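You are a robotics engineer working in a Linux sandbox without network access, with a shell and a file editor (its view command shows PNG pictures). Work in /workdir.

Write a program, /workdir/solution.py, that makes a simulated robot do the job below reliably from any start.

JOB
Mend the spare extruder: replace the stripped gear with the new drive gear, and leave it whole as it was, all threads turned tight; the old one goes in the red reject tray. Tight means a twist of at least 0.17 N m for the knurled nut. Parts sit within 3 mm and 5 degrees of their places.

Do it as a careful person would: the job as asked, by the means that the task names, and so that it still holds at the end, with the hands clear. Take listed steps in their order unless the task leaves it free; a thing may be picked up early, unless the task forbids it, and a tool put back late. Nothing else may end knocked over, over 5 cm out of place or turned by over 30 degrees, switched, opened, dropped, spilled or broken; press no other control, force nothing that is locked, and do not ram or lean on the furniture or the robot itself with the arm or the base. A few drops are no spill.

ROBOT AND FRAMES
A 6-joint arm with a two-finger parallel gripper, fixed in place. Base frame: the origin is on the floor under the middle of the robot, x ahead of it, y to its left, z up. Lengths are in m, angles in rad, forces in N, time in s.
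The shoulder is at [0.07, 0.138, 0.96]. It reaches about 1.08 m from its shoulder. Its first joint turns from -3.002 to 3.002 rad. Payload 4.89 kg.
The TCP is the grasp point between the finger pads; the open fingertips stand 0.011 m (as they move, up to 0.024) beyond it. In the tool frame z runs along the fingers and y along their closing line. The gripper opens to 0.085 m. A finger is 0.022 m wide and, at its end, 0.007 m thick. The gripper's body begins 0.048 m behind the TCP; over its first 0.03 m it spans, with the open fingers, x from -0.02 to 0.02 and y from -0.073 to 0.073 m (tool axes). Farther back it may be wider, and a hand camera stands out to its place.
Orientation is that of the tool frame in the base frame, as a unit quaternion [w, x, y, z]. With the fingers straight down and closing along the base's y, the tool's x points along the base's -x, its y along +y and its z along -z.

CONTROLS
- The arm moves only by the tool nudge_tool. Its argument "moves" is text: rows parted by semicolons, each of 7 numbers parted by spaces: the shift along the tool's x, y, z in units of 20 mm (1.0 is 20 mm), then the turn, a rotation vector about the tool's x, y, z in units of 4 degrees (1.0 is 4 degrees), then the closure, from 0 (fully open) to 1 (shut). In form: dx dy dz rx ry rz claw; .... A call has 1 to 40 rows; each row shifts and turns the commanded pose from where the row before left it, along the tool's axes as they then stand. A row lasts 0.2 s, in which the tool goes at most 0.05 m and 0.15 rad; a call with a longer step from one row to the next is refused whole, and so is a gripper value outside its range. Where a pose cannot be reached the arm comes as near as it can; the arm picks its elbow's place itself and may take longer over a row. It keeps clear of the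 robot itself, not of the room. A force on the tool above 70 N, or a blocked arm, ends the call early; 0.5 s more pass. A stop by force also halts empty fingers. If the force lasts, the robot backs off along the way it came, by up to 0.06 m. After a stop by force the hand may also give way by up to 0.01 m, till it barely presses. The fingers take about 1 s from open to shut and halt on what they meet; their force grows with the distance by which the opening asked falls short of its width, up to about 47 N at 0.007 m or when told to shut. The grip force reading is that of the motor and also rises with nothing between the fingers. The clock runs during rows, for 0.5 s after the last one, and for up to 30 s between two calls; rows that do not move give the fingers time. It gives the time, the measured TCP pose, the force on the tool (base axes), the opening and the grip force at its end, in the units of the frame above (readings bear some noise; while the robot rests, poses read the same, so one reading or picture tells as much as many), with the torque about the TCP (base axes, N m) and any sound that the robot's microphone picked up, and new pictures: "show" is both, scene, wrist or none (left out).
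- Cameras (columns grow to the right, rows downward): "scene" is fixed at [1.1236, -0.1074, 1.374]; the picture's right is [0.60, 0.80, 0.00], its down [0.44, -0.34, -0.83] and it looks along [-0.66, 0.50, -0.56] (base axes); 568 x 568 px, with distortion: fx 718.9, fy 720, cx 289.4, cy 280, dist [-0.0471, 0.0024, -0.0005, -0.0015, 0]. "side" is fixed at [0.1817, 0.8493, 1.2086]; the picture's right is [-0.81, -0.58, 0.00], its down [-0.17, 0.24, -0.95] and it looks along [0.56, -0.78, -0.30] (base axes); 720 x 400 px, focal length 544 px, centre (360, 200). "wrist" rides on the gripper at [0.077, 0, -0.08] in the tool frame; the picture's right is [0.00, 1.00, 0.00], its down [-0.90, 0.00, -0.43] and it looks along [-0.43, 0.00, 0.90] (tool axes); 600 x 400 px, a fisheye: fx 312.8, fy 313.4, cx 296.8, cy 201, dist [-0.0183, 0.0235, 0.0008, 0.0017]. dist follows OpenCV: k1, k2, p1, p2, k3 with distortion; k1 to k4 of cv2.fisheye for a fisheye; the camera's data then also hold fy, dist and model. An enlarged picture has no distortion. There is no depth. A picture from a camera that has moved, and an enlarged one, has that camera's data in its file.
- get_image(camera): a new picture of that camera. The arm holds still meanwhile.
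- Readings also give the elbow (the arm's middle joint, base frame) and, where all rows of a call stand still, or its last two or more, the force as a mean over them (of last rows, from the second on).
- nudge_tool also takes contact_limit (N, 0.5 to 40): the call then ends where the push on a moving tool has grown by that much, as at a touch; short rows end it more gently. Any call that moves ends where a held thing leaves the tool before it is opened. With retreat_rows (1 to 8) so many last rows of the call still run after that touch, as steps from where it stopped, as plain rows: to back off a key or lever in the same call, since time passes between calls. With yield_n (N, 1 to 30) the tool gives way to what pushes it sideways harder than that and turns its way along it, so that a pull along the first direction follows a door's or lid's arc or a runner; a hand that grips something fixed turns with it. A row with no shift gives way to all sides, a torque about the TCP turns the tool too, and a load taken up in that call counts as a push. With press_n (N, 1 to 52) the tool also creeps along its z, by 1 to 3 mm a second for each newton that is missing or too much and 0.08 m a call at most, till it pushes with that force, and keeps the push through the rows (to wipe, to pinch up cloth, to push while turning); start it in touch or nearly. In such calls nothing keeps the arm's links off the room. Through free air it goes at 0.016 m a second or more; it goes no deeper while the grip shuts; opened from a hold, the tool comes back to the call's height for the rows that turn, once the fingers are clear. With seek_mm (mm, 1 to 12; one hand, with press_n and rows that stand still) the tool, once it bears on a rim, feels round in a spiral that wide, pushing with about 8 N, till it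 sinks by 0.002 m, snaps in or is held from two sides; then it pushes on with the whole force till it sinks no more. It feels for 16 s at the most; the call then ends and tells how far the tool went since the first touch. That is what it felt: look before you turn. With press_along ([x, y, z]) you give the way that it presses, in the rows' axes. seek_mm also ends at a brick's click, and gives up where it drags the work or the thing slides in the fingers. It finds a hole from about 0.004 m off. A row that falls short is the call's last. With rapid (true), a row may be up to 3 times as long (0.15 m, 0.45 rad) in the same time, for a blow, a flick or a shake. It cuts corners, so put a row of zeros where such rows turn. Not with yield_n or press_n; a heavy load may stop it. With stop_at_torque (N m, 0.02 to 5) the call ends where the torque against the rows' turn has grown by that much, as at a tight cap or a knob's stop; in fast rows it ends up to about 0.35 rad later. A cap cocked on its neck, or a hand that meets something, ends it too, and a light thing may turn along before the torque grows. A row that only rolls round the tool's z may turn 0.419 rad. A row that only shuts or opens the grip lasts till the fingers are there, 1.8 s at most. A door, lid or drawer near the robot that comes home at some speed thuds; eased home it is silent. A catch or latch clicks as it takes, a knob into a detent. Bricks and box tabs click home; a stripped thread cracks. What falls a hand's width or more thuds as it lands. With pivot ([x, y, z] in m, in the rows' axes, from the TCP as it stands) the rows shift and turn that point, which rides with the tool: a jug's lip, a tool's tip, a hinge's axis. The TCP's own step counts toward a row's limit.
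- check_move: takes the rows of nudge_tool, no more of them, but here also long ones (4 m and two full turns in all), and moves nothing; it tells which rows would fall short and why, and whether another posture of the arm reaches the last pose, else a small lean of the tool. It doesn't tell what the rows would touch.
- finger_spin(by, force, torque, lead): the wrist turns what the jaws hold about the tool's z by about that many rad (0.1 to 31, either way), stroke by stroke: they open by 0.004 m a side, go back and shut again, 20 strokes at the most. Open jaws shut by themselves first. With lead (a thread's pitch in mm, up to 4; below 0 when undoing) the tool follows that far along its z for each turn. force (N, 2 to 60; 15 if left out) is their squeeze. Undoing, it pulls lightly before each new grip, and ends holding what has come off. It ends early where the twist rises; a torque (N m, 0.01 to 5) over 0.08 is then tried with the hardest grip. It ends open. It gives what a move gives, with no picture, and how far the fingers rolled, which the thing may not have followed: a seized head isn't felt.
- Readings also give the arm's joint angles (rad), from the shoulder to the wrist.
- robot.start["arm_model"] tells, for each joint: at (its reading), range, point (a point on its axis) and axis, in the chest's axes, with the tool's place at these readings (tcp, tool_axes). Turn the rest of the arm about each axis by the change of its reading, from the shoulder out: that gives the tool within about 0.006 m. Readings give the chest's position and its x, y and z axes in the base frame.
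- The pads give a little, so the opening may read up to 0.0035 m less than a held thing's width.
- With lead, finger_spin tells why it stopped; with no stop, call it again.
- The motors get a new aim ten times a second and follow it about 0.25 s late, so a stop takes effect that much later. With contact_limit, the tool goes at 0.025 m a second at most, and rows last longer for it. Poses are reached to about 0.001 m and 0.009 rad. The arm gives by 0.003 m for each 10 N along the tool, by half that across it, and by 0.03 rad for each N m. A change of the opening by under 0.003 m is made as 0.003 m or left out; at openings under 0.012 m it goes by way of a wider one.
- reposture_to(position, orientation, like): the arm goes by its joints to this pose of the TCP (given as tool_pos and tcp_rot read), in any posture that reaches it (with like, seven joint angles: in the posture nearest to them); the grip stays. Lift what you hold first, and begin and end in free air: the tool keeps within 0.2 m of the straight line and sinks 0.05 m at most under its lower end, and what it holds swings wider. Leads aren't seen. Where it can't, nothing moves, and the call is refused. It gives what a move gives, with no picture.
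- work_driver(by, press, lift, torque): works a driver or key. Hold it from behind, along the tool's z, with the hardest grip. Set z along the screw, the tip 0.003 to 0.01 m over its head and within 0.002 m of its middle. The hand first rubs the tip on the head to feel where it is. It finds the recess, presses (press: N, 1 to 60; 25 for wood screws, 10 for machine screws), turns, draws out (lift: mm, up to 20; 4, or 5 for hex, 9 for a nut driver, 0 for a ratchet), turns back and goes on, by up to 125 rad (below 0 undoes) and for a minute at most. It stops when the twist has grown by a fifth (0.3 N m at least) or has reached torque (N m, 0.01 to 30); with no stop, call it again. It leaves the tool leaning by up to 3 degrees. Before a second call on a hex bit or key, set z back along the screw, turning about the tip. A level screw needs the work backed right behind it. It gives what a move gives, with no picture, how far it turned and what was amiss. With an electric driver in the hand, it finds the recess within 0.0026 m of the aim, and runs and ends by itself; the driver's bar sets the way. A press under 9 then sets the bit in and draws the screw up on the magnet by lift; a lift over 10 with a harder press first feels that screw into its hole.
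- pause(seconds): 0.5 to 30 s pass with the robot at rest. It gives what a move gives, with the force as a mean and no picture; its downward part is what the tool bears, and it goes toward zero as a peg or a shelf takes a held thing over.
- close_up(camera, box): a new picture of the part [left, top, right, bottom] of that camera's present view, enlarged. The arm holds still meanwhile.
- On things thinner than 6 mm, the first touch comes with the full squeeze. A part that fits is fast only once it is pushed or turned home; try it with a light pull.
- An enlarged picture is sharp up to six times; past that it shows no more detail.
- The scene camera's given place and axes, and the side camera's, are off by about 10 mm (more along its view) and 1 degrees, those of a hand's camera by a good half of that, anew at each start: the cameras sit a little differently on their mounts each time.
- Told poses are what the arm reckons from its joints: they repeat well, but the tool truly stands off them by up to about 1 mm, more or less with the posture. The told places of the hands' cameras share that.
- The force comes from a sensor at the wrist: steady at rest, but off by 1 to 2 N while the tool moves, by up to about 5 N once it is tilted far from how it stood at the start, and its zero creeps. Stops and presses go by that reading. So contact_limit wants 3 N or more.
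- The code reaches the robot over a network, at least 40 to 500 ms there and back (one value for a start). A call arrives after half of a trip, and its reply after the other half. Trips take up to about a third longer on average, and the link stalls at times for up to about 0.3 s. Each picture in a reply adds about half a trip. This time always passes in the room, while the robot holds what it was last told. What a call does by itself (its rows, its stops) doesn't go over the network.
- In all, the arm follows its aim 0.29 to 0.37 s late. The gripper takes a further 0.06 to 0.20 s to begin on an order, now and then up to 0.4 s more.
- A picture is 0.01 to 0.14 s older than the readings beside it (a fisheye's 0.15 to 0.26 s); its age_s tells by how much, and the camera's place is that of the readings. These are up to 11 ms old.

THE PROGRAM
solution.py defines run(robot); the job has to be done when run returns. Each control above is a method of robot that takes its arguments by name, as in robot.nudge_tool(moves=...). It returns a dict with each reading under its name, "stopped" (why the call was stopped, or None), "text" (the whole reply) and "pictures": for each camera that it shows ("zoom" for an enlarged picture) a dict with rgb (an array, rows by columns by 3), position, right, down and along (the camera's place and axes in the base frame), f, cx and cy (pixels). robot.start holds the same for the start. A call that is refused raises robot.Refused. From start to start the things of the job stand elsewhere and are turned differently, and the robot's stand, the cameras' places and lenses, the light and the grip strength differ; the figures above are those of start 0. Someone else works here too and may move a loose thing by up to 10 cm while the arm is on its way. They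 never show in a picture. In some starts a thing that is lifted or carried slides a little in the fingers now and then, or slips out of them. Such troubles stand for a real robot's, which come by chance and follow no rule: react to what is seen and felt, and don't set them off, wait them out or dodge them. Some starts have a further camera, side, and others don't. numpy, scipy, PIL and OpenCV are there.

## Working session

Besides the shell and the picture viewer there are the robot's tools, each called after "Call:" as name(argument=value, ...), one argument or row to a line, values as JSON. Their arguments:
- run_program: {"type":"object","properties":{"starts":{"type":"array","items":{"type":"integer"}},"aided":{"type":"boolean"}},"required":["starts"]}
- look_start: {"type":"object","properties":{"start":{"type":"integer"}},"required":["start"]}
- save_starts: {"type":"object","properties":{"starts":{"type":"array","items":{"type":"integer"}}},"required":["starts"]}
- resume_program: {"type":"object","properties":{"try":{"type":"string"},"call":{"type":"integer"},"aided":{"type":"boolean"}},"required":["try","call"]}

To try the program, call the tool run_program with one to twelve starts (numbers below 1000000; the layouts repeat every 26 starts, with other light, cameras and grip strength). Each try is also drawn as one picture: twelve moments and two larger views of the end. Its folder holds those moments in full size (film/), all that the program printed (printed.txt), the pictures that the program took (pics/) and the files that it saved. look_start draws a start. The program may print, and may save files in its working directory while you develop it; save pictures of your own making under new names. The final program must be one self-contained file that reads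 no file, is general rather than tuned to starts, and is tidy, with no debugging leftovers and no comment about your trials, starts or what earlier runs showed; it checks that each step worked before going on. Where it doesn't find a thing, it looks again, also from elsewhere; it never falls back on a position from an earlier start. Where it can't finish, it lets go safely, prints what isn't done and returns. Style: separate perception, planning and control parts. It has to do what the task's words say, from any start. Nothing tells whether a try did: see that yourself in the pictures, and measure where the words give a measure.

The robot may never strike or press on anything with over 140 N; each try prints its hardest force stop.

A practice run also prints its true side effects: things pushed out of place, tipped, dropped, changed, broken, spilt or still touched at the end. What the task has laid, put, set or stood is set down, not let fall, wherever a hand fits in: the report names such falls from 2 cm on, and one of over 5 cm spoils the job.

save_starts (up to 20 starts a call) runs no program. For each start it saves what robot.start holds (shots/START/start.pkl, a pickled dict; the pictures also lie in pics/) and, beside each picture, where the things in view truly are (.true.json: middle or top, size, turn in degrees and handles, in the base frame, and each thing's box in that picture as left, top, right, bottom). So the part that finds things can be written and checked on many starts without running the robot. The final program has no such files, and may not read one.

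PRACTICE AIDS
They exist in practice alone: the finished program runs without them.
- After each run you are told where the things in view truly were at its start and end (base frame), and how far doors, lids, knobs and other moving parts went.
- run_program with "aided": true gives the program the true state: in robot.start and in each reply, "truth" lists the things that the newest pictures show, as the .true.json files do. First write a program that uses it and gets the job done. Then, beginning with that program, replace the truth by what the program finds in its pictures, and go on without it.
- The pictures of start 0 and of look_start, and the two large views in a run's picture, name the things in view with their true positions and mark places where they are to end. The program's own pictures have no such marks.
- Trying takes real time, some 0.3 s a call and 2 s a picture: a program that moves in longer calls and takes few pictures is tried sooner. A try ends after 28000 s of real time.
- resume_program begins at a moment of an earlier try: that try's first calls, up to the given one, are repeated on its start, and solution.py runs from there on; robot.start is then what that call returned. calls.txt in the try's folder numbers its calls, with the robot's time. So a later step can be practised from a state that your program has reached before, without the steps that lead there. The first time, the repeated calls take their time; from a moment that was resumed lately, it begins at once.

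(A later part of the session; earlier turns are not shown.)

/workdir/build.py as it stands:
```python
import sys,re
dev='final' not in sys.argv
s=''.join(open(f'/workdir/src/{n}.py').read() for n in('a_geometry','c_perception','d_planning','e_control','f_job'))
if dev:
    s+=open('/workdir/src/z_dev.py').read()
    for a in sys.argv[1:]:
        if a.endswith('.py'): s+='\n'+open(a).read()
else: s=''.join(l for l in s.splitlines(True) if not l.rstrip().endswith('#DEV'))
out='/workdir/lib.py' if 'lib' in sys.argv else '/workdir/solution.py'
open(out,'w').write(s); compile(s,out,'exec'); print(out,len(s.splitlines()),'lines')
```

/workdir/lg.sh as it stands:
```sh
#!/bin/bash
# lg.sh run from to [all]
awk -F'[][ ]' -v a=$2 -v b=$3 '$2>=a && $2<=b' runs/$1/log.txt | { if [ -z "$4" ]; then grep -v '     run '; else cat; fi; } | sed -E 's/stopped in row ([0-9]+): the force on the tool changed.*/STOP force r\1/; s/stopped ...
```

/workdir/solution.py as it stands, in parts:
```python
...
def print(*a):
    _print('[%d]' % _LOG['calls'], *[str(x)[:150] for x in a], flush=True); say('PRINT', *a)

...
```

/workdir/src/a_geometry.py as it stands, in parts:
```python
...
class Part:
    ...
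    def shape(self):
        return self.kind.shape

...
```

```bash
cd /workdir; ./lg.sh 045_start153 278 335 all| grep -v ' roll ' | cut -c1-170 | head -60; grep -h twists runs/045_*/log.txt | cut -c1-130
```

```text
[278 660.0] run 10 {'cl': 6.0} 660.0 [0.7323, 0.3308, 0.9725] e [-0.5 -0.1 0.1] yaw -73.1 F [-0.4, 0.5, 0.2] Tz 0.01 w 0.0853 0.0 
[279 660.0] find first nut [0.733 0.331 0.917] [0.7327 0.3307 0.9092] tilt 0.1 0.77 true-seen [ 0.2 0.3 -0.2] tilt 0 yaw -152.0
[280 660.0] confirm extruder [-0.6 -0.1 0. ] 0.61 true-seen [ 0. -2.4 -0.1] tilt 0 yaw -5.0
[280 660.0] offset [ 0.5 -0.2 0.2] 0.1 
[280 660.0] == fit and tighten the second nut 
[281 662.6] run 1 662.6 [0.7324, 0.3308, 0.9725] e [-0.4 -0.1 0.1] yaw -73.1 F [-0.1, 0.6, 0.4] Tz 0.01 w 0.0346 0.1 
[282 666.1] run 13 666.1 [0.8836, 0.1445, 0.8861] e [-0.7 -0.5 0.5] yaw -88.9 F [-0.7, 0.3, 0.2] Tz 0.01 w 0.0346 0.1 
[283 668.4] run 8 {'cl': 6.0} 668.4 [0.9122, 0.1362, 0.8798] e [-0.1 -0.4 0.5] yaw -89.8 F [-0.2, 0.6, 1.2] Tz 0.01 w 0.0346 0.0 
[284 668.4] confirm second nut [ 0.4 -0.5 0. ] 0.62 true-seen [ 0.1 0.9 -0. ] tilt 0 yaw 160.0
[284 668.4] grasp second nut w 0.024 cost 0.00 lean 0 yaw -90 
[285 671.1] run 8 {'cl': 8} 671.1 [0.9129, 0.1349, 0.8492] e [ 0.1 -1.2 -0.1] yaw -89.8 F [0.4, -0.3, 1.1] Tz 0.01 w 0.0346 0.1 
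[286 672.8] run 2 672.8 [0.9128, 0.135, 0.8492] e [ 0. -1.1 -0.1] yaw -89.8 F [0.1, -0.4, 1.2] Tz 0.02 w 0.0241 44.0 
[286 672.8] lift aside [0. 0. 0.] 
[287 674.8] run 6 {'cl': 7} 674.8 [0.9134, 0.1348, 0.8654] e [ 0.6 -1.3 0.1] yaw -89.8 F [0.3, -0.3, 0.4] Tz 0.01 w 0.0241 43.9 
[288 674.8] in hand: firm [-0.14 0.07 -0. ] 0.59 slid [ 0.36 0.08 -0.76] tip -0.2 0.58 
[288 674.8] hold second nut 0.59 true-seen [ 0.4 1.2 -0.2] tilt 0 yaw 160.0
[289 680.6] HEARD ['heard: thud'] 
[289 680.6] run 38 680.6 [0.8883, 0.2082, 0.9915] e [ 28.3 -84.8 26.4] yaw 14.1 F [0.1, -0.7, 1.5] Tz 0.02 w 0.0 31.2 stopped in row 23: the held thing left the tool; the
[289 680.6] PRINT While trying to fit and tighten the second nut: stopped in row 23: the held thing left the tool; the commanded pose is now the measured one 
[290 683.2] run 6 683.2 [0.8883, 0.2082, 0.9917] e [0. 0. 0.2] yaw 14.1 F [0.2, -0.4, 1.5] Tz 0.02 w 0.0299 0.0 
[291 685.1] run 6 {'cl': 15} 685.1 [0.8886, 0.2081, 1.0216] e [ 0.2 -0.1 0.1] yaw 14.1 F [0.2, -0.2, 0.1] Tz 0.01 w 0.0299 0.0 
[292 686.9] run 1 686.9 [0.8886, 0.2081, 1.0216] e [ 0.2 -0.1 0.1] yaw 14.1 F [0.1, 0.1, 0.3] Tz 0.03 w 0.0853 0.0 
[293 688.7] run 5 688.7 [0.809, 0.3039, 0.9736] e [-0.8 0.1 -0.1] yaw 14.1 F [0.0, -0.1, 0.6] Tz 0.01 w 0.0853 0.0 
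[294 691.1] run 8 {'cl': 6.0} 691.1 [0.7914, 0.3245, 0.963] e [-0.6 -0.9 0.1] yaw 14.1 F [-0.2, -0.5, 1.2] Tz 0.01 w 0.0853 0.0 
[295 692.4] run 3 692.4 [0.7918, 0.3256, 0.9628] e [-0.2 0.2 -0.1] yaw 14.1 F [0.5, -0.3, 0.9] Tz 0.01 w 0.0853 0.1 
[297 695.8] run 12 {'cl': 6.0} 695.8 [0.7919, 0.3257, 0.963] e [-0.1 0.3 0.1] yaw -65.7 F [0.5, -0.4, 1.0] Tz 0.02 w 0.0853 0.2 
[298 695.8] find extruder [0.792 0.325 0.868] [0.7922 0.3252 0.82 ] tilt 0.0 0.57 true-seen [-0.2 -2.2 -0.1] tilt 0 yaw -5.0
[299 698.2] run 5 698.2 [0.8693, 0.2295, 1.0096] e [-0.2 -0.4 0.2] yaw -56.9 F [-1.2, -0.3, 0.4] Tz 0.01 w 0.0853 0.1 
[300 700.5] run 8 {'cl': 6.0} 700.5 [0.8864, 0.208, 1.0205] e [-0.7 -0.1 0.5] yaw -55.1 F [-0.1, 0.2, 0.7] Tz 0.01 w 0.0853 0.0 
[301 701.9] run 3 701.9 [0.8875, 0.2078, 1.0193] e [ 0.4 -0.3 -0.7] yaw -55.1 F [-0.5, -0.2, 0.5] Tz 0.0 w 0.0853 0.0 
[303 706.5] run 18 {'cl': 6.0} 706.5 [0.8876, 0.2078, 1.0194] e [ 0.5 -0.3 -0.6] yaw 65.1 F [-0.2, -0.2, 1.2] Tz 0.0 w 0.0853 0.0 
[304 707.9] run 3 707.9 [0.8879, 0.2087, 1.0204] e [0.8 0.6 0.4] yaw 65.5 F [-0.1, -0.5, 1.1] Tz 0.01 w 0.0853 0.1 
[306 713.2] run 7 713.2 [0.8933, 0.1931, 0.9153] e [-1.3 -0. 0.1] yaw 44.9 F [0.3, -0.3, 1.4] Tz 0.02 w 0.0853 0.1 
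[307 715.8] run 9 {'cl': 6.0} 715.8 [0.8935, 0.1932, 0.8851] e [-1.1 0.1 -0.1] yaw 44.9 F [-0.3, 0.1, 1.4] Tz 0.02 w 0.0853 0.1 
[308 717.1] run 3 717.1 [0.8945, 0.1929, 0.8852] e [-0.1 -0.2 0. ] yaw 44.9 F [0.2, 0.7, 1.4] Tz 0.01 w 0.0853 0.1 
[310 720.4] run 11 720.4 [0.8652, 0.1866, 0.885] e [-0.2 0.3 -0.2] yaw 115.2 F [-0.8, -0.5, 0.3] Tz 0.0 w 0.0853 0.1 
[311 723.0] run 9 {'cl': 6.0} 723.0 [0.8948, 0.1931, 0.8847] e [ 0.2 -0. -0.5] yaw 125.1 F [-0.7, -0.5, 1.5] Tz 0.01 w 0.0853 0.0 
[312 723.0] find second nut [0.895 0.193 0.83 ] [0.8914 0.1943 0.8209] tilt 0.3 0.56 true-seen [ 0.4 0.6 -0.9] tilt 0 yaw -114.0
[313 725.1] run 1 725.1 [0.8948, 0.1931, 0.8848] e [ 0.2 -0. -0.4] yaw 125.1 F [-0.6, -0.5, 1.3] Tz 0.01 w 0.0335 0.1 
[314 726.7] run 4 {'cl': 6.0} 726.7 [0.8924, 0.1947, 0.88] e [ 0.7 0.5 -0.1] yaw 120.3 F [0.0, -0.4, 1.2] Tz 0.01 w 0.0335 0.0 
[315 728.1] run 3 728.1 [0.8912, 0.1944, 0.8804] e [-0.5 0.2 0.3] yaw 119.7 F [-0.2, -0.4, 0.5] Tz 0.01 w 0.0335 0.0 
[316 728.1] confirm second nut [0.1 0.1 0. ] 0.67 true-seen [ 0.3 0.5 -0.9] tilt 0 yaw -114.0
[316 728.1] grasp second nut w 0.024 cost 0.00 lean 0 yaw 120 
[317 730.7] run 8 {'cl': 8} 730.7 [0.8913, 0.1944, 0.8504] e [-0.4 0. 0.3] yaw 119.7 F [-0.3, -0.5, 0.6] Tz 0.01 w 0.0335 0.0 
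[318 732.3] run 2 732.3 [0.8913, 0.1944, 0.8506] e [-0.4 0. 0.5] yaw 119.7 F [-0.3, -0.5, 0.9] Tz 0.02 w 0.0238 43.5 
[318 732.3] lift aside [0. 0. 0.] 
[319 734.2] run 6 {'cl': 7} 734.2 [0.891, 0.1943, 0.8657] e [-0.7 -0.1 -0.4] yaw 119.7 F [-0.7, -0.4, 0.0] Tz -0.01 w 0.0238 43.5 
[320 734.2] in hand: firm [-0.01 -0.05 0. ] 0.61 slid [-0.41 -0.07 0.47] tip -3.0 0.58 
[320 734.2] hold second nut 0.61 true-seen [-0.1 0.7 -1. ] tilt 0 yaw -114.0
[321 738.7] run 15 738.7 [0.8596, 0.2937, 0.9696] e [-0.5 0.4 0.4] yaw 163.6 F [0.3, -0.5, 0.9] Tz 0.0 w 0.0238 44.1 
[322 741.0] run 8 {'cl': 6.0} 741.0 [0.8515, 0.3191, 0.9573] e [-0.4 -0.3 0.4] yaw 175.0 F [0.1, -0.3, 1.1] Tz 0.01 w 0.0238 43.8 
[323 741.0] confirm extruder [-0.7 0.5 0. ] 0.60 true-seen [ 0.5 -2.6 -0.1] tilt 0 yaw -5.0
[324 741.0] in hand: firm [-0.36 0.05 -0. ] 0.75 slid [-0.27 0.05 -0.13] tip 0.1 0.75 
[324 741.0] hold second nut 0.75 true-seen [-0.3 0.8 -0.6] tilt 0 yaw -59.0
[325 743.0] run 3 {'cl': 6.0} 743.0 [0.8519, 0.3201, 0.9572] e [0.3 0.2 0.3] yaw 175.0 F [-0.4, -0.5, 0.9] Tz 0.0 w 0.0238 43.9 
[326 746.3] run 16 {'cl': 4} 746.3 [0.8522, 0.32, 0.9456] e [0.6 0.1 4.4] yaw 175.0 F [-0.4, -0.2, -0.6] Tz 0.02 w 0.0238 43.8 STOP force r13
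[326 746.3] nut met the stud at 6.9 
[326 746.3] first swing 0 180 
[327 752.3] run 26 {'st': 0.1} 752.3 [0.8522, 0.3202, 0.9448] e [ 1.3 -0. 0.7] yaw -5.4 F [3.7, 0.1, 1.9] Tz 0.04 w 0.0238 43.7 
[328 754.0] run 5 754.0 [0.8523, 0.3202, 0.9449] e [ 1.4 -0. -2.4] yaw -5.2 F [-0.7, -0.4, -6.7] Tz -0.02 w 0.0238 44.4 
[277 724.5]   twists [0.16 0.17 0.25 0.24 0.29] zero 0.016 46.4 
[336 903.4]   twists [0.13 0.25 0.28 0.26] zero 0.026 46.7 
[279 642.0]   twists [0.15 0.24 0.24 0.26] zero -0.012 37.4 
[337 801.4]   twists [0.08 0.14 0.2  0.23 0.32] zero -0.022 38.6 
[273 722.5]   twists [0.14 0.27 0.29] zero 0.058 43.1 
[333 908.4]   twists [0.17 0.25 0.27 0.24] zero 0.042 42.8 
[275 619.7]   twists [0.17 0.27 0.27] zero 0.000 37.7 
[336 778.9]   twists [0.14 0.15 0.2  0.25 0.23 0.26] zero 0.010 37.7 
[287 671.9]   twists [0.09 0.14 0.25 0.22 0.18 0.16 0.2  0.26] zero 0.016 46.0 
[369 876.0]   twists [0.09 0.21 0.15 0.19 0.15 0.27 0.27] zero 0.008 46.1 
[280 661.0]   twists [0.08 0.15 0.23 0.22 0.18 0.18 0.16 0.24] zero 0.006 36.4 
[285 670.7]   twists [0.13 0.22 0.27 0.27] zero 0.006 36.4 
[348 839.2]   twists [0.12 0.22 0.25 0.21 0.18 0.21 0.24 0.24] zero 0.004 36.3 
[275 648.0]   twists [0.13 0.21 0.25 0.25] zero -0.022 37.9 
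[336 819.9]   twists [0.12 0.19 0.21 0.24 0.2  0.2  0.19 0.26] zero -0.022 38.3 
[275 648.8]   twists [0.1  0.18 0.22 0.22 0.28] zero -0.004 36.9 
[336 815.8]   twists [0.01 0.01 0.03 0.03 0.03 0.05 0.12 0.15] zero 0.008 37.2 
[341 825.5]   twists [0.22 0.27 0.19 0.28] zero 0.008 36.9 
[267 730.5]   twists [0.09 0.18 0.23 0.29] zero 0.000 36.5 
[329 918.7]   twists [0.05 0.15 0.18 0.19 0.22 0.26 0.22] zero 0.030 36.7 
[273 651.9]   twists [0.08 0.1  0.27 0.19 0.27] zero 0.014 43.7 
[364 869.9]   twists [0.19 0.26 0.2  0.19 0.21 0.32] zero 0.010 43.8 
[286 710.3]   twists [0.1  0.23 0.28 0.19] zero 0.000 42.1 
[350 893.4]   twists [0.18 0.21 0.16 0.24 0.27 0.24] zero 0.020 42.1 
[278 667.6]   twists [0.16 0.22 0.29 0.25] zero 0.006 34.2 
[336 812.4]   twists [0.05 0.03 0.02 0.04 0.04 0.06 0.03 0.03] zero -0.004 34.0 
[352 851.9]   twists [0.14 0.23 0.27 0.22] zero 0.020 33.9 
```

```bash
cd /workdir && python3 build.py final && cp solution.py /tmp/final_v1.py && python3 -c "
import random; random.seed(5)
print([26*random.randrange(20,30000)+l for l in (1,2,3,4,5,6,7,8,9,11,12,19)])"; grep -c "" solution.py; tail -5 solution.py
```

```text
/workdir/solution.py 2227 lines
[531207, 218142, 632479, 305972, 677981, 588750, 717451, 630872, 556019, 452099, 25232, 716475]
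2227
        raise Trouble("the extruder does not slide back")


def run(robot):
    Job(robot).run()
```

Call:
run_program(
  starts=[531207,218142,632479,305972,677981,588750,717451,630872,556019,452099,25232,716475],
)

```text
start 531207: the program ran to its end; ended at 845 s after 349 calls; force stops 0; side effects: none; picture: runs/046_start531207/film.png
truly, at the start (base frame, m): spare extruder middle [0.797, 0.253, 0.868], turned 15.0 degrees; motor pinion middle [0.762, 0.247, 0.889], turned 33.0 degrees; new drive gear middle [0.772, 0.475, 0.838], turned 150.0 degrees; gear cover middle [0.796, 0.256, 0.91], turned 15.0 degrees; knurled nut middle [0.738, 0.24, 0.916], turned 15.0 degrees; knurled nut middle [0.854, 0.272, 0.916], turned 15.0 degrees; stripped gear middle [0.796, 0.256, 0.89], turned 15.0 degrees; red reject tray top [0.534, 0.428, 0.824], turned -45.0 degrees
truly, at the end (base frame, m): spare extruder middle [0.797, 0.253, 0.868], turned 15.0 degrees; motor pinion middle [0.761, 0.247, 0.889], turned 34.0 degrees; new drive gear middle [0.796, 0.256, 0.89], turned 152.0 degrees; gear cover middle [0.797, 0.256, 0.91], turned 15.0 degrees; knurled nut middle [0.738, 0.24, 0.916], turned 62.0 degrees; knurled nut middle [0.854, 0.272, 0.916], turned -122.0 degrees; stripped gear middle [0.534, 0.428, 0.834], turned 16.0 degrees; red reject tray top [0.534, 0.428, 0.824], turned -45.0 degrees; lamp head middle [1.063, 0.201, 0.977], turned to -0.0 degrees (shut 0.0, open 60.0); lamp plug middle [0.978, 0.448, 0.867], turned -45.0 degrees; printer plug middle [0.896, 0.529, 0.867], turned -45.0 degrees; parts board middle [0.703, 0.453, 0.829], turned -41.0 degrees; dryer plug middle [0.815, 0.611, 0.867], turned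 -45.0 degrees; masking tape middle [1.131, 0.566, 1.112], turned -45.0 degrees; desk lamp middle [1.16, 0.134, 0.882], turned -45.0 degrees; red reject tray middle [0.534, 0.428, 0.832], turned -45.0 degrees
truly, parts that move: lamp head turns from 0 (shut) to 60 (open) degrees: -0 at the start, -0 to -0 on the way, -0 at the end; lamp neck turns from 0 (shut) to 50 (open) degrees: -0.1 at the start, -0.1 to -0.1 on the way, -0.1 at the end; spray bottle trigger turns from 0 (shut) to 20 (open) degrees: -0 at the start, -0 to -0 on the way, -0 at the end
The extruder is mended.

start 218142: the program ran to its end; ended at 815 s after 342 calls; force stops 0; side effects: none; picture: runs/046_start218142/film.png
truly, at the start (base frame, m): spare extruder middle [0.831, 0.191, 0.868], turned -52.0 degrees; motor pinion middle [0.812, 0.222, 0.889], turned -34.0 degrees; new drive gear middle [0.897, 0.311, 0.83], turned -180.0 degrees; gear cover middle [0.834, 0.193, 0.91], turned -52.0 degrees; knurled nut middle [0.797, 0.24, 0.916], turned -52.0 degrees; knurled nut middle [0.871, 0.146, 0.916], turned -52.0 degrees; stripped gear middle [0.834, 0.193, 0.89], turned -52.0 degrees; red reject tray top [0.64, 0.322, 0.824], turned -45.0 degrees
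truly, at the end (base frame, m): spare extruder middle [0.829, 0.19, 0.868], turned -52.0 degrees; motor pinion middle [0.81, 0.22, 0.889], turned -30.0 degrees; new drive gear middle [0.831, 0.192, 0.89], turned -179.0 degrees; gear cover middle [0.831, 0.192, 0.91], turned -52.0 degrees; knurled nut middle [0.794, 0.239, 0.916], turned -37.0 degrees; knurled nut middle [0.869, 0.145, 0.916], turned -172.0 degrees; stripped gear middle [0.638, 0.32, 0.834], turned -52.0 degrees; red reject tray top [0.64, 0.322, 0.824], turned -45.0 degrees; lamp head middle [1.169, 0.095, 0.977], turned to -0.0 degrees (shut 0.0, open 60.0); lamp plug middle [1.084, 0.342, 0.867], turned -45.0 degrees; printer plug middle [1.003, 0.423, 0.867], turned -45.0 degrees; red reject tray middle [0.64, 0.322, 0.832], turned -45.0 degrees; parts board middle [0.739, 0.421, 0.829], turned -45.0 degrees; dryer plug middle [0.921, 0.505, 0.867], turned -45.0 degrees; lamp neck middle [1.258, 0.014, 0.986], turned to -0.1 degrees (shut 0.0, open 50.0)
truly, parts that move: lamp head turns from 0 (shut) to 60 (open) degrees: -0 at the start, -0 to -0 on the way, -0 at the end; spray bottle trigger turns from 0 (shut) to 20 (open) degrees: -0 at the start, -0 to -0 on the way, -0 at the end; lamp neck turns from 0 (shut) to 50 (open) degrees: -0.1 at the start, -0.1 to -0.1 on the way, -0.1 at the end
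The extruder is mended.

start 632479: the program ran to its end; ended at 914 s after 380 calls; force stops 0; side effects: none; picture: runs/046_start632479/film.png
truly, at the start (base frame, m): spare extruder middle [0.883, 0.164, 0.868], turned -52.0 degrees; motor pinion middle [0.863, 0.194, 0.889], turned -34.0 degrees; new drive gear middle [0.852, 0.334, 0.83], turned 42.0 degrees; gear cover middle [0.885, 0.166, 0.91], turned -52.0 degrees; knurled nut middle [0.848, 0.213, 0.916], turned -52.0 degrees; knurled nut middle [0.923, 0.119, 0.916], turned -52.0 degrees; stripped gear middle [0.885, 0.166, 0.89], turned -52.0 degrees; red reject tray top [0.711, 0.322, 0.824], turned -45.0 degrees; red reject tray middle [0.711, 0.322, 0.832], turned -45.0 degrees
truly, at the end (base frame, m): spare extruder middle [0.882, 0.164, 0.868], turned -51.0 degrees; motor pinion middle [0.862, 0.194, 0.889], turned -33.0 degrees; new drive gear middle [0.885, 0.166, 0.89], turned 45.0 degrees; gear cover middle [0.884, 0.166, 0.91], turned -51.0 degrees; knurled nut middle [0.847, 0.213, 0.916], turned -4.0 degrees; knurled nut middle [0.922, 0.12, 0.916], turned -154.0 degrees; stripped gear middle [0.711, 0.321, 0.834], turned -52.0 degrees; red reject tray top [0.711, 0.322, 0.824], turned -45.0 degrees; red reject tray middle [0.711, 0.322, 0.832], turned -45.0 degrees; lamp head middle [1.24, 0.095, 0.977], turned to -0.0 degrees (shut 0.0, open 60.0); parts board middle [0.81, 0.421, 0.829], turned -45.0 degrees; lamp plug middle [1.155, 0.342, 0.867], turned -45.0 degrees; printer plug middle [1.073, 0.423, 0.867], turned -45.0 degrees
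truly, parts that move: lamp head turns from 0 (shut) to 60 (open) degrees: -0 at the start, -0 to -0 on the way, -0 at the end; spray bottle trigger turns from 0 (shut) to 20 (open) degrees: -0 at the start, -0 to -0 on the way, -0 at the end; lamp neck turns from 0 (shut) to 50 (open) degrees: -0.1 at the start, -0.1 to -0.1 on the way, -0.1 at the end
The extruder is mended.

start 305972: the program ran to its end; ended at 896 s after 404 calls; force stops 0; side effects: none; picture: runs/046_start305972/film.png
truly, at the start (base frame, m): spare extruder middle [0.793, 0.301, 0.868], turned -34.0 degrees; motor pinion middle [0.765, 0.324, 0.889], turned -16.0 degrees; new drive gear middle [0.603, 0.446, 0.841], turned 51.0 degrees; gear cover middle [0.795, 0.304, 0.91], turned -34.0 degrees; knurled nut middle [0.745, 0.338, 0.916], turned -34.0 degrees; knurled nut middle [0.844, 0.27, 0.916], turned -34.0 degrees; stripped gear middle [0.795, 0.304, 0.89], turned -34.0 degrees; red reject tray top [0.569, 0.322, 0.824], turned -45.0 degrees; red reject tray middle [0.569, 0.322, 0.832], turned -45.0 degrees; spray bottle trigger middle [0.667, 0.596, 1.0], turned to -0.0 degrees (shut 0.0, open 20.0)
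truly, at the end (base frame, m): spare extruder middle [0.793, 0.3, 0.868], turned -34.0 degrees; motor pinion middle [0.765, 0.323, 0.889], turned -17.0 degrees; new drive gear middle [0.795, 0.303, 0.89], turned 51.0 degrees; gear cover middle [0.795, 0.303, 0.91], turned -34.0 degrees; knurled nut middle [0.745, 0.336, 0.916], turned 1.0 degrees; knurled nut middle [0.844, 0.269, 0.916], turned -164.0 degrees; stripped gear middle [0.569, 0.321, 0.834], turned -35.0 degrees; red reject tray top [0.569, 0.322, 0.824], turned -45.0 degrees; printer plug middle [0.932, 0.423, 0.867], turned -45.0 degrees; lamp plug middle [1.013, 0.342, 0.867], turned -45.0 degrees; dryer plug middle [0.851, 0.504, 0.867], turned -45.0 degrees; lamp head middle [1.099, 0.095, 0.977], turned to -0.0 degrees (shut 0.0, open 60.0); spray bottle trigger middle [0.667, 0.596, 1.0], turned to -0.0 degrees (shut 0.0, open 20.0); red reject tray middle [0.569, 0.322, 0.832], turned -45.0 degrees; alcohol spray bottle middle [0.693, 0.58, 0.932], turned -31.0 degrees; parts board middle [0.633, 0.455, 0.829], turned -55.0 degrees
truly, parts that move: spray bottle trigger turns from 0 (shut) to 20 (open) degrees: -0 at the start, -0 to -0 on the way, -0 at the end; lamp head turns from 0 (shut) to 60 (open) degrees: -0 at the start, -0 to -0 on the way, -0 at the end
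The extruder is mended.

start 677981: the program ran to its end; ended at 1358 s after 624 calls; force stops 0; side effects: none; picture: runs/046_start677981/film.png
truly, at the start (base frame, m): spare extruder middle [0.763, 0.195, 0.868], turned -20.0 degrees; motor pinion middle [0.73, 0.211, 0.889], turned -2.0 degrees; new drive gear middle [0.722, 0.505, 0.841], turned -78.0 degrees; gear cover middle [0.764, 0.198, 0.91], turned -20.0 degrees; knurled nut middle [0.707, 0.219, 0.916], turned -20.0 degrees; knurled nut middle [0.82, 0.177, 0.916], turned -20.0 degrees; stripped gear middle [0.764, 0.198, 0.89], turned -20.0 degrees; red reject tray top [0.498, 0.393, 0.824], turned -45.0 degrees
truly, at the end (base frame, m): spare extruder middle [0.763, 0.194, 0.868], turned -21.0 degrees; motor pinion middle [0.73, 0.21, 0.889], turned -2.0 degrees; new drive gear middle [0.764, 0.197, 0.89], turned -79.0 degrees; gear cover middle [0.764, 0.198, 0.91], turned -21.0 degrees; knurled nut middle [0.708, 0.219, 0.916], turned -163.0 degrees; knurled nut middle [0.82, 0.176, 0.916], turned 136.0 degrees; stripped gear middle [0.498, 0.392, 0.834], turned -25.0 degrees; red reject tray top [0.498, 0.393, 0.824], turned -45.0 degrees; lamp head middle [1.028, 0.166, 0.977], turned to -0.0 degrees (shut 0.0, open 60.0); lamp neck middle [1.116, 0.085, 0.986], turned to -0.1 degrees (shut 0.0, open 50.0); lamp plug middle [0.942, 0.413, 0.867], turned -45.0 degrees; printer plug middle [0.861, 0.494, 0.867], turned -45.0 degrees; desk lamp middle [1.125, 0.099, 0.882], turned -45.0 degrees; parts board middle [0.705, 0.477, 0.829], turned -56.0 degrees; usb stick middle [1.159, 0.467, 1.104], turned 35.0 degrees; masking tape middle [1.096, 0.531, 1.112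], turned -45.0 degrees
truly, parts that move: lamp head turns from 0 (shut) to 60 (open) degrees: -0 at the start, -0 to -0 on the way, -0 at the end; lamp neck turns from 0 (shut) to 50 (open) degrees: -0.1 at the start, -0.1 to -0.1 on the way, -0.1 at the end; spray bottle trigger turns from 0 (shut) to 20 (open) degrees: -0 at the start, -0 to -0 on the way, -0 at the end; lamp switch turns from -12 (shut) to 12 (open) degrees: -12 at the start, -12 to -12 on the way, -12 at the end
While trying to fit the gear cover: stopped in row 5: the held thing left the tool; the commanded pose is now the measured one
While trying to fit the gear cover: stopped in row 6: the held thing left the tool; the commanded pose is now the measured one
While trying to fit the gear cover: the extruder was not found
While trying to fit the gear cover: the extruder was not found
While trying to fit the gear cover: the extruder was not found
While trying to fit the gear cover: the extruder was not found
The extruder is mended.

start 588750: the program ran to its end; ended at 917 s after 399 calls; force stops 0; side effects: none; picture: runs/046_start588750/film.png
truly, at the start (base frame, m): spare extruder middle [0.738, 0.403, 0.868], turned -37.0 degrees; motor pinion middle [0.712, 0.428, 0.889], turned -19.0 degrees; new drive gear middle [0.641, 0.306, 0.83], turned -48.0 degrees; gear cover middle [0.741, 0.406, 0.91], turned -37.0 degrees; knurled nut middle [0.693, 0.442, 0.916], turned -37.0 degrees; knurled nut middle [0.788, 0.37, 0.916], turned -37.0 degrees; stripped gear middle [0.741, 0.406, 0.89], turned -37.0 degrees; red reject tray top [0.528, 0.377, 0.824], turned -45.0 degrees
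truly, at the end (base frame, m): spare extruder middle [0.737, 0.402, 0.868], turned -37.0 degrees; motor pinion middle [0.711, 0.426, 0.889], turned -20.0 degrees; new drive gear middle [0.74, 0.405, 0.89], turned -48.0 degrees; gear cover middle [0.74, 0.404, 0.91], turned -37.0 degrees; knurled nut middle [0.692, 0.441, 0.916], turned -113.0 degrees; knurled nut middle [0.788, 0.369, 0.916], turned -154.0 degrees; stripped gear middle [0.528, 0.376, 0.834], turned -37.0 degrees; red reject tray top [0.528, 0.377, 0.824], turned -45.0 degrees; printer plug middle [0.861, 0.494, 0.867], turned -45.0 degrees; lamp plug middle [0.943, 0.412, 0.867], turned -45.0 degrees; dryer plug middle [0.78, 0.575, 0.867], turned -45.0 degrees; lamp head middle [1.028, 0.166, 0.977], turned to -0.0 degrees (shut 0.0, open 60.0); masking tape middle [1.096, 0.53, 1.112], turned -45.0 degrees; parts board middle [0.598, 0.491, 0.829], turned -45.0 degrees; spray bottle trigger middle [0.596, 0.666, 1.0], turned to -0.0 degrees (shut 0.0, open 20.0); alcohol spray bottle middle [0.622, 0.651, 0.932], turned -31.0 degrees
truly, parts that move: lamp head turns from 0 (shut) to 60 (open) degrees: -0 at the start, -0 to -0 on the way, -0 at the end; lamp neck turns from 0 (shut) to 50 (open) degrees: -0.1 at the start, -0.1 to -0.1 on the way, -0.1 at the end; spray bottle trigger turns from 0 (shut) to 20 (open) degrees: -0 at the start, -0 to -0 on the way, -0 at the end
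The extruder is mended.

start 717451: the program ran to its end; ended at 866 s after 367 calls; force stops 0; side effects: none; picture: runs/046_start717451/film.png
truly, at the start (base frame, m): spare extruder middle [0.925, 0.097, 0.868], turned -15.0 degrees; motor pinion middle [0.891, 0.11, 0.889], turned 3.0 degrees; new drive gear middle [0.811, 0.212, 0.831], turned -140.0 degrees; gear cover middle [0.926, 0.101, 0.91], turned -15.0 degrees; knurled nut middle [0.868, 0.116, 0.916], turned -15.0 degrees; knurled nut middle [0.984, 0.085, 0.916], turned -15.0 degrees; stripped gear middle [0.926, 0.101, 0.89], turned -15.0 degrees; red reject tray top [0.64, 0.251, 0.824], turned -45.0 degrees
truly, at the end (base frame, m): spare extruder middle [0.923, 0.097, 0.868], turned -15.0 degrees; motor pinion middle [0.89, 0.109, 0.889], turned 2.0 degrees; new drive gear middle [0.924, 0.1, 0.89], turned -139.0 degrees; gear cover middle [0.924, 0.1, 0.91], turned -15.0 degrees; knurled nut middle [0.866, 0.115, 0.916], turned -160.0 degrees; knurled nut middle [0.982, 0.085, 0.916], turned -175.0 degrees; stripped gear middle [0.639, 0.252, 0.834], turned -14.0 degrees; red reject tray top [0.64, 0.251, 0.824], turned -45.0 degrees; lamp head middle [1.169, 0.025, 0.977], turned to -0.0 degrees (shut 0.0, open 60.0); lamp plug middle [1.084, 0.271, 0.867], turned -45.0 degrees; printer plug middle [1.003, 0.353, 0.867], turned -45.0 degrees; red reject tray middle [0.64, 0.251, 0.832], turned -45.0 degrees; parts board middle [0.739, 0.35, 0.829], turned -45.0 degrees; dryer plug middle [0.921, 0.434, 0.867], turned -45.0 degrees; lamp neck middle [1.258, -0.057, 0.986], turned to -0.1 degrees (shut 0.0, open 50.0)
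truly, parts that move: lamp head turns from 0 (shut) to 60 (open) degrees: -0 at the start, -0 to -0 on the way, -0 at the end; lamp neck turns from 0 (shut) to 50 (open) degrees: -0.1 at the start, -0.1 to -0.1 on the way, -0.1 at the end; spray bottle trigger turns from 0 (shut) to 20 (open) degrees: -0 at the start, -0 to -0 on the way, -0 at the end; lamp switch turns from -12 (shut) to 12 (open) degrees: -12 at the start, -12 to -12 on the way, -12 at the end
The extruder is mended.

start 630872: the program ran to its end; ended at 932 s after 414 calls; force stops 0; side effects: none; picture: runs/046_start630872/film.png
truly, at the start (base frame, m): spare extruder middle [0.844, 0.266, 0.868], turned -62.0 degrees; motor pinion middle [0.83, 0.3, 0.889], turned -44.0 degrees; new drive gear middle [0.665, 0.344, 0.83], turned -131.0 degrees; gear cover middle [0.847, 0.268, 0.91], turned -62.0 degrees; knurled nut middle [0.819, 0.321, 0.916], turned -62.0 degrees; knurled nut middle [0.876, 0.215, 0.916], turned -62.0 degrees; stripped gear middle [0.847, 0.268, 0.89], turned -62.0 degrees; red reject tray top [0.569, 0.392, 0.824], turned -45.0 degrees; red reject tray middle [0.569, 0.392, 0.832], turned -45.0 degrees; parts board middle [0.668, 0.491, 0.829], turned -45.0 degrees; spray bottle trigger middle [0.667, 0.666, 1.0], turned to -0.0 degrees (shut 0.0, open 20.0)
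truly, at the end (base frame, m): spare extruder middle [0.843, 0.266, 0.868], turned -61.0 degrees; motor pinion middle [0.829, 0.299, 0.889], turned -43.0 degrees; new drive gear middle [0.846, 0.268, 0.89], turned -130.0 degrees; gear cover middle [0.846, 0.268, 0.91], turned -61.0 degrees; knurled nut middle [0.817, 0.32, 0.916], turned -26.0 degrees; knurled nut middle [0.875, 0.215, 0.916], turned 102.0 degrees; stripped gear middle [0.569, 0.393, 0.834], turned -57.0 degrees; red reject tray top [0.569, 0.392, 0.824], turned -45.0 degrees; lamp head middle [1.099, 0.166, 0.977], turned to -0.0 degrees (shut 0.0, open 60.0); lamp plug middle [1.013, 0.412, 0.867], turned -45.0 degrees; printer plug middle [0.932, 0.494, 0.867], turned -45.0 degrees; lamp neck middle [1.187, 0.084, 0.986], turned to -0.1 degrees (shut 0.0, open 50.0); dryer plug middle [0.851, 0.575, 0.867], turned -45.0 degrees; parts board middle [0.668, 0.491, 0.829], turned -45.0 degrees; red reject tray middle [0.569, 0.392, 0.832], turned -45.0 degrees; desk lamp middle [1.196, 0.098, 0.882], turned -45.0 degrees
truly, parts that move: spray bottle trigger turns from 0 (shut) to 20 (open) degrees: -0 at the start, -0 to -0 on the way, -0 at the end; lamp head turns from 0 (shut) to 60 (open) degrees: -0 at the start, -0 to -0 on the way, -0 at the end; lamp neck turns from 0 (shut) to 50 (open) degrees: -0.1 at the start, -0.1 to -0.1 on the way, -0.1 at the end; lamp switch turns from -12 (shut) to 12 (open) degrees: -12 at the start, -12 to -12 on the way, -12 at the end
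While trying to fit and tighten the second knurled nut: stopped in row 8: the held thing left the tool; the commanded pose is now the measured one
The extruder is mended.

start 556019: the program ran to its end; ended at 950 s after 342 calls; force stops 0; side effects: none; picture: runs/046_start556019/film.png
truly, at the start (base frame, m): spare extruder middle [0.741, 0.209, 0.868], turned -47.0 degrees; motor pinion middle [0.719, 0.238, 0.889], turned -29.0 degrees; new drive gear middle [0.813, 0.407, 0.839], turned 114.0 degrees; gear cover middle [0.743, 0.212, 0.91], turned -47.0 degrees; knurled nut middle [0.703, 0.256, 0.916], turned -47.0 degrees; knurled nut middle [0.784, 0.168, 0.916], turned -47.0 degrees; stripped gear middle [0.743, 0.212, 0.89], turned -47.0 degrees; red reject tray top [0.569, 0.322, 0.824], turned -45.0 degrees
truly, at the end (base frame, m): spare extruder middle [0.739, 0.209, 0.868], turned -47.0 degrees; motor pinion middle [0.717, 0.238, 0.889], turned -21.0 degrees; new drive gear middle [0.742, 0.211, 0.89], turned 115.0 degrees; gear cover middle [0.742, 0.211, 0.91], turned -48.0 degrees; knurled nut middle [0.701, 0.255, 0.916], turned 169.0 degrees; knurled nut middle [0.782, 0.167, 0.916], turned 163.0 degrees; stripped gear middle [0.569, 0.323, 0.834], turned -47.0 degrees; red reject tray top [0.569, 0.322, 0.824], turned -45.0 degrees; lamp head middle [1.099, 0.095, 0.977], turned to -0.0 degrees (shut 0.0, open 60.0); lamp plug middle [1.013, 0.342, 0.867], turned -45.0 degrees; printer plug middle [0.932, 0.423, 0.867], turned -45.0 degrees; parts board middle [0.76, 0.415, 0.829], turned -37.0 degrees; red reject tray middle [0.569, 0.322, 0.832], turned -45.0 degrees; dryer plug middle [0.85, 0.505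, 0.867], turned -45.0 degrees
truly, parts that move: lamp head turns from 0 (shut) to 60 (open) degrees: -0 at the start, -0 to -0 on the way, -0 at the end; spray bottle trigger turns from 0 (shut) to 20 (open) degrees: -0 at the start, -0 to -0 on the way, -0 at the end
The extruder is mended.

start 452099: the program ran to its end; ended at 849 s after 347 calls; force stops 0; side effects: none; picture: runs/046_start452099/film.png
truly, at the start (base frame, m): spare extruder middle [0.847, 0.166, 0.868], turned -40.0 degrees; motor pinion middle [0.822, 0.192, 0.889], turned -22.0 degrees; new drive gear middle [0.797, 0.322, 0.839], turned 128.0 degrees; gear cover middle [0.849, 0.168, 0.91], turned -40.0 degrees; knurled nut middle [0.803, 0.207, 0.916], turned -40.0 degrees; knurled nut middle [0.895, 0.13, 0.916], turned -40.0 degrees; stripped gear middle [0.849, 0.168, 0.89], turned -40.0 degrees; red reject tray top [0.605, 0.286, 0.824], turned -45.0 degrees; spray bottle trigger middle [0.702, 0.56, 1.0], turned to -0.0 degrees (shut 0.0, open 20.0); red reject tray middle [0.605, 0.286, 0.832], turned -45.0 degrees; sanding block middle [0.541, 0.675, 0.835], turned 67.0 degrees; sponge middle [0.636, 0.615, 0.836]; alcohol spray bottle middle [0.728, 0.544, 0.932], turned -31.0 degrees; printed panel middle [0.46, 0.778, 0.83], turned -52.0 degrees
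truly, at the end (base frame, m): spare extruder middle [0.847, 0.166, 0.868], turned -40.0 degrees; motor pinion middle [0.821, 0.191, 0.889], turned -23.0 degrees; new drive gear middle [0.849, 0.168, 0.89], turned 128.0 degrees; gear cover middle [0.848, 0.168, 0.91], turned -40.0 degrees; knurled nut middle [0.803, 0.207, 0.916], turned -11.0 degrees; knurled nut middle [0.895, 0.129, 0.916], turned 153.0 degrees; stripped gear middle [0.605, 0.286, 0.834], turned -39.0 degrees; red reject tray top [0.605, 0.286, 0.824], turned -45.0 degrees; lamp head middle [1.134, 0.06, 0.977], turned to -0.0 degrees (shut 0.0, open 60.0); lamp plug middle [1.049, 0.306, 0.867], turned -45.0 degrees; printer plug middle [0.967, 0.387, 0.867], turned -45.0 degrees; parts board middle [0.792, 0.364, 0.829], turned -39.0 degrees; lamp neck middle [1.223, -0.022, 0.986], turned to -0.1 degrees (shut 0.0, open 50.0); dryer plug middle [0.886, 0.469, 0.867], turned -45.0 degrees; red reject tray middle [0.605, 0.286, 0.832], turned -45.0 degrees; masking tape middle [1.202, 0.424, 1.112], turned -45.0 degrees
truly, parts that move: spray bottle trigger turns from 0 (shut) to 20 (open) degrees: -0 at the start, -0 to -0 on the way, -0 at the end; lamp head turns from 0 (shut) to 60 (open) degrees: -0 at the start, -0 to -0 on the way, -0 at the end; lamp neck turns from 0 (shut) to 50 (open) degrees: -0.1 at the start, -0.1 to -0.1 on the way, -0.1 at the end
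The extruder is mended.

start 25232: the program ran to its end; ended at 875 s after 383 calls; force stops 0; side effects: none; picture: runs/046_start25232/film.png
truly, at the start (base frame, m): spare extruder middle [0.917, 0.149, 0.868], turned -43.0 degrees; motor pinion middle [0.893, 0.175, 0.889], turned -25.0 degrees; new drive gear middle [0.834, 0.281, 0.83], turned 18.0 degrees; gear cover middle [0.92, 0.151, 0.91], turned -43.0 degrees; knurled nut middle [0.876, 0.192, 0.916], turned -43.0 degrees; knurled nut middle [0.964, 0.11, 0.916], turned -43.0 degrees; stripped gear middle [0.92, 0.151, 0.89], turned -43.0 degrees; red reject tray top [0.675, 0.357, 0.824], turned -45.0 degrees; red reject tray middle [0.675, 0.357, 0.832], turned -45.0 degrees
truly, at the end (base frame, m): spare extruder middle [0.915, 0.148, 0.868], turned -41.0 degrees; motor pinion middle [0.89, 0.174, 0.889], turned -29.0 degrees; new drive gear middle [0.918, 0.15, 0.89], turned 18.0 degrees; gear cover middle [0.917, 0.15, 0.91], turned -41.0 degrees; knurled nut middle [0.872, 0.19, 0.916], turned 0.0 degrees; knurled nut middle [0.962, 0.111, 0.916], turned 155.0 degrees; stripped gear middle [0.675, 0.357, 0.834], turned -40.0 degrees; red reject tray top [0.675, 0.357, 0.824], turned -45.0 degrees; lamp head middle [1.205, 0.131, 0.977], turned to -0.0 degrees (shut 0.0, open 60.0); red reject tray middle [0.675, 0.357, 0.832], turned -45.0 degrees; lamp plug middle [1.119, 0.377, 0.867], turned -45.0 degrees; printer plug middle [1.038, 0.459, 0.867], turned -45.0 degrees; parts board middle [0.774, 0.456, 0.829], turned -45.0 degrees
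truly, parts that move: lamp head turns from 0 (shut) to 60 (open) degrees: -0 at the start, -0 to -0 on the way, -0 at the end; spray bottle trigger turns from 0 (shut) to 20 (open) degrees: -0 at the start, -0 to -0 on the way, -0 at the end
The extruder is mended.

start 716475: the program ran to its end; ended at 893 s after 398 calls; force stops 0; side effects: none; picture: runs/046_start716475/film.png
truly, at the start (base frame, m): spare extruder middle [0.925, 0.164, 0.868], turned -62.0 degrees; motor pinion middle [0.911, 0.198, 0.889], turned -44.0 degrees; new drive gear middle [0.703, 0.49, 0.835], turned 35.0 degrees; gear cover middle [0.928, 0.166, 0.91], turned -62.0 degrees; knurled nut middle [0.899, 0.219, 0.916], turned -62.0 degrees; knurled nut middle [0.956, 0.113, 0.916], turned -62.0 degrees; stripped gear middle [0.928, 0.166, 0.89], turned -62.0 degrees; red reject tray top [0.727, 0.309, 0.824], turned -37.0 degrees
truly, at the end (base frame, m): spare extruder middle [0.925, 0.168, 0.868], turned -61.0 degrees; motor pinion middle [0.911, 0.201, 0.889], turned -48.0 degrees; new drive gear middle [0.928, 0.17, 0.89], turned -18.0 degrees; gear cover middle [0.929, 0.17, 0.91], turned -62.0 degrees; knurled nut middle [0.899, 0.222, 0.916], turned 125.0 degrees; knurled nut middle [0.957, 0.117, 0.916], turned -3.0 degrees; stripped gear middle [0.728, 0.309, 0.834], turned -62.0 degrees; red reject tray top [0.728, 0.309, 0.824], turned -37.0 degrees; red reject tray middle [0.728, 0.309, 0.832], turned -37.0 degrees; lamp head middle [1.205, 0.131, 0.977], turned to -0.0 degrees (shut 0.0, open 60.0); lamp plug middle [1.119, 0.377, 0.867], turned -45.0 degrees; printer plug middle [1.038, 0.459, 0.867], turned -45.0 degrees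; dryer plug middle [0.957, 0.54, 0.867], turned -45.0 degrees
truly, parts that move: lamp head turns from 0 (shut) to 60 (open) degrees: -0 at the start, -0 to -0 on the way, -0 at the end; lamp neck turns from 0 (shut) to 50 (open) degrees: -0.1 at the start, -0.1 to -0.1 on the way, -0.1 at the end; spray bottle trigger turns from 0 (shut) to 20 (open) degrees: -0 at the start, -0 to -0 on the way, -0 at the end
The extruder is mended.
```

```bash
cd /workdir; R=runs/046_start677981; ls $R $R/pics | head -20; ls $R/pics/*.png | wc -l; grep -n "close_up\|get_image" $R/calls.txt | sed -n '20,110p' | cut -c1-60 | awk '{printf "%s | ", $0} END {print ""}' | cut -c1-2500; grep -n "left the tool" $R/calls.txt | cut -c1-200
```

```text
runs/046_start677981:
calls.txt
film
film.png
pics
printed.txt
solution.py

runs/046_start677981/pics:
000_scene.json
000_scene.png
000_side.json
000_side.png
000_wrist.json
000_wrist.png
005_wrist.json
005_wrist.png
010_wrist.json
010_wrist.png
013_wrist.json
145
130:130 341.4 s close_up | 135:135 349.7 s close_up | 139:139 356.3 s close_up | 143:143 363.9 s close_up | 148:148 372.7 s close_up | 153:153 381.3 s close_up | 157:157 388.9 s close_up | 161:161 400.0 s close_up | 162:162 400.3 s close_up | 167:167 411.0 s close_up | 172:172 420.8 s close_up | 176:176 427.4 s close_up | 180:180 435.9 s close_up | 181:181 436.2 s close_up | 189:189 452.4 s close_up | 191:191 455.6 s close_up | 192:192 456.4 s close_up | 196:196 462.7 s close_up | 200:200 469.2 s close_up | 208:208 483.6 s close_up | 210:210 487.2 s close_up | 214:214 493.7 s get_image | 216:216 498.2 s get_image | 220:220 504.3 s close_up | 223:223 508.9 s close_up | 228:228 518.1 s close_up | 232:232 524.7 s close_up | 239:239 538.5 s close_up | 242:242 543.7 s close_up | 246:246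 550.3 s get_image | 248:248 554.9 s get_image | 251:251 558.6 s close_up | 253:253 562.1 s close_up | 257:257 570.6 s get_image | 261:261 577.2 s get_image | 264:264 582.4 s get_image | 267:267 587.8 s get_image | 271:271 593.7 s get_image | 275:275 600.3 s get_image | 279:279 607.0 s close_up | 282:282 612.1 s close_up | 287:287 626.4 s close_up | 290:290 631.6 s close_up | 293:293 636.5 s get_image | 296:296 642.7 s get_image | 299:299 646.6 s close_up | 301:301 650.4 s close_up | 305:305 657.0 s get_image | 309:309 663.6 s get_image | 312:312 668.8 s get_image | 316:316 675.6 s get_image | 319:319 680.2 s get_image | 323:323 686.9 s get_image | 327:327 696.1 s close_up | 329:329 699.6 s close_up | 335:335 712.4 s close_up | 337:337 716.1 s close_up | 341:341 725.0 s get_image | 344:344 734.0 s get_image | 348:348 739.5 s close_up | 350:350 743.1 s close_up | 354:354 751.9 s get_image | 357:357 757.1 s get_image | 359:359 760.9 s get_image | 363:363 767.7 s get_image | 366:366 772.5 s get_image | 370:370 778.9 s get_image | 374:374 785.4 s close_up | 376:376 788.9 s close_up | 382:382 799.2 s close_up | 385:385 804.2 s close_up | 388:388 809.3 s get_image | 390:390 813.4 s get_image | 394:394 818.8 s close_up | 396:396 822.6 s close_up | 399:399 831.1 s get_image | 403:403 837.7 s get_image | 406:406 842.9 s get_image | 410:410 849.5 s get_image | 413:413 854.1 s get_image | 417:417 860.5 s get_image | 421:421 867.0 s close_up | 423:423 870.8 s close_up | 428:428 882.9 s close_up | 431:431 888.1 s close_up | 434:434 894.0 s get_image | 437:437 900.0 s get_image | 440:440 904.4 s close_up | 442:442 908.1 s close_up | 445:445 914.6 s get_image | 449:449 921.2 s get_image | 
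```

```bash
cd /workdir && R=runs/046_start677981; ls $R/pics/*.png | xargs -n1 basename | sed -n '40,100p' | tr '\n' ' '; cat > /tmp/sh.py <<'EOF'
import sys,glob,cv2,numpy as np
R=sys.argv[1]; ims=[]
for n in sys.argv[3:]:
    f=glob.glob(f'{R}/pics/{int(n):03d}_*.png')[0]; im=cv2.imread(f); cv2.putText(im,n,(5,30),0,1,(0,0,255),2); ims.append(cv2.resize(im,(int(im.shape[1]*380/im.shape[0]),380)))
c=int(sys.argv[2]); w=max(i.shape[1] for i in ims); S=np.zeros((380*((len(ims)+c-1)//c),w*c,3),np.uint8)
for k,i in enumerate(ims): S[k//c*380:k//c*380+380,k%c*w:k%c*w+i.shape[1]]=i
cv2.imwrite('/workdir/v/m.png',S)
EOF
```

```text
238_zoom.png 242_zoom.png 251_zoom.png 253_zoom.png 257_wrist.png 259_wrist.png 263_zoom.png 266_zoom.png 272_zoom.png 276_zoom.png 283_zoom.png 287_zoom.png 291_wrist.png 293_wrist.png 296_zoom.png 298_zoom.png 302_wrist.png 307_wrist.png 310_wrist.png 313_wrist.png 317_wrist.png 321_wrist.png 326_zoom.png 329_zoom.png 334_zoom.png 337_zoom.png 340_wrist.png 344_wrist.png 347_zoom.png 349_zoom.png 353_wrist.png 357_wrist.png 360_wrist.png 365_wrist.png 368_wrist.png 372_wrist.png 376_zoom.png 378_zoom.png 385_zoom.png 387_zoom.png 391_wrist.png 394_wrist.png 398_zoom.png 400_zoom.png 405_wrist.png 408_wrist.png 410_wrist.png 414_wrist.png 417_wrist.png 421_wrist.png 425_zoom.png 427_zoom.png 434_zoom.png 437_zoom.png 440_wrist.png 442_wrist.png 446_zoom.png 448_zoom.png 451_wrist.png 456_wrist.png 459_wrist.png 
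```

```bash
cd /workdir && python3 /tmp/sh.py runs/046_start677981 4 251 253 263 266 283 287 296 298 326 329 334 337
```

```text
(no output)
```

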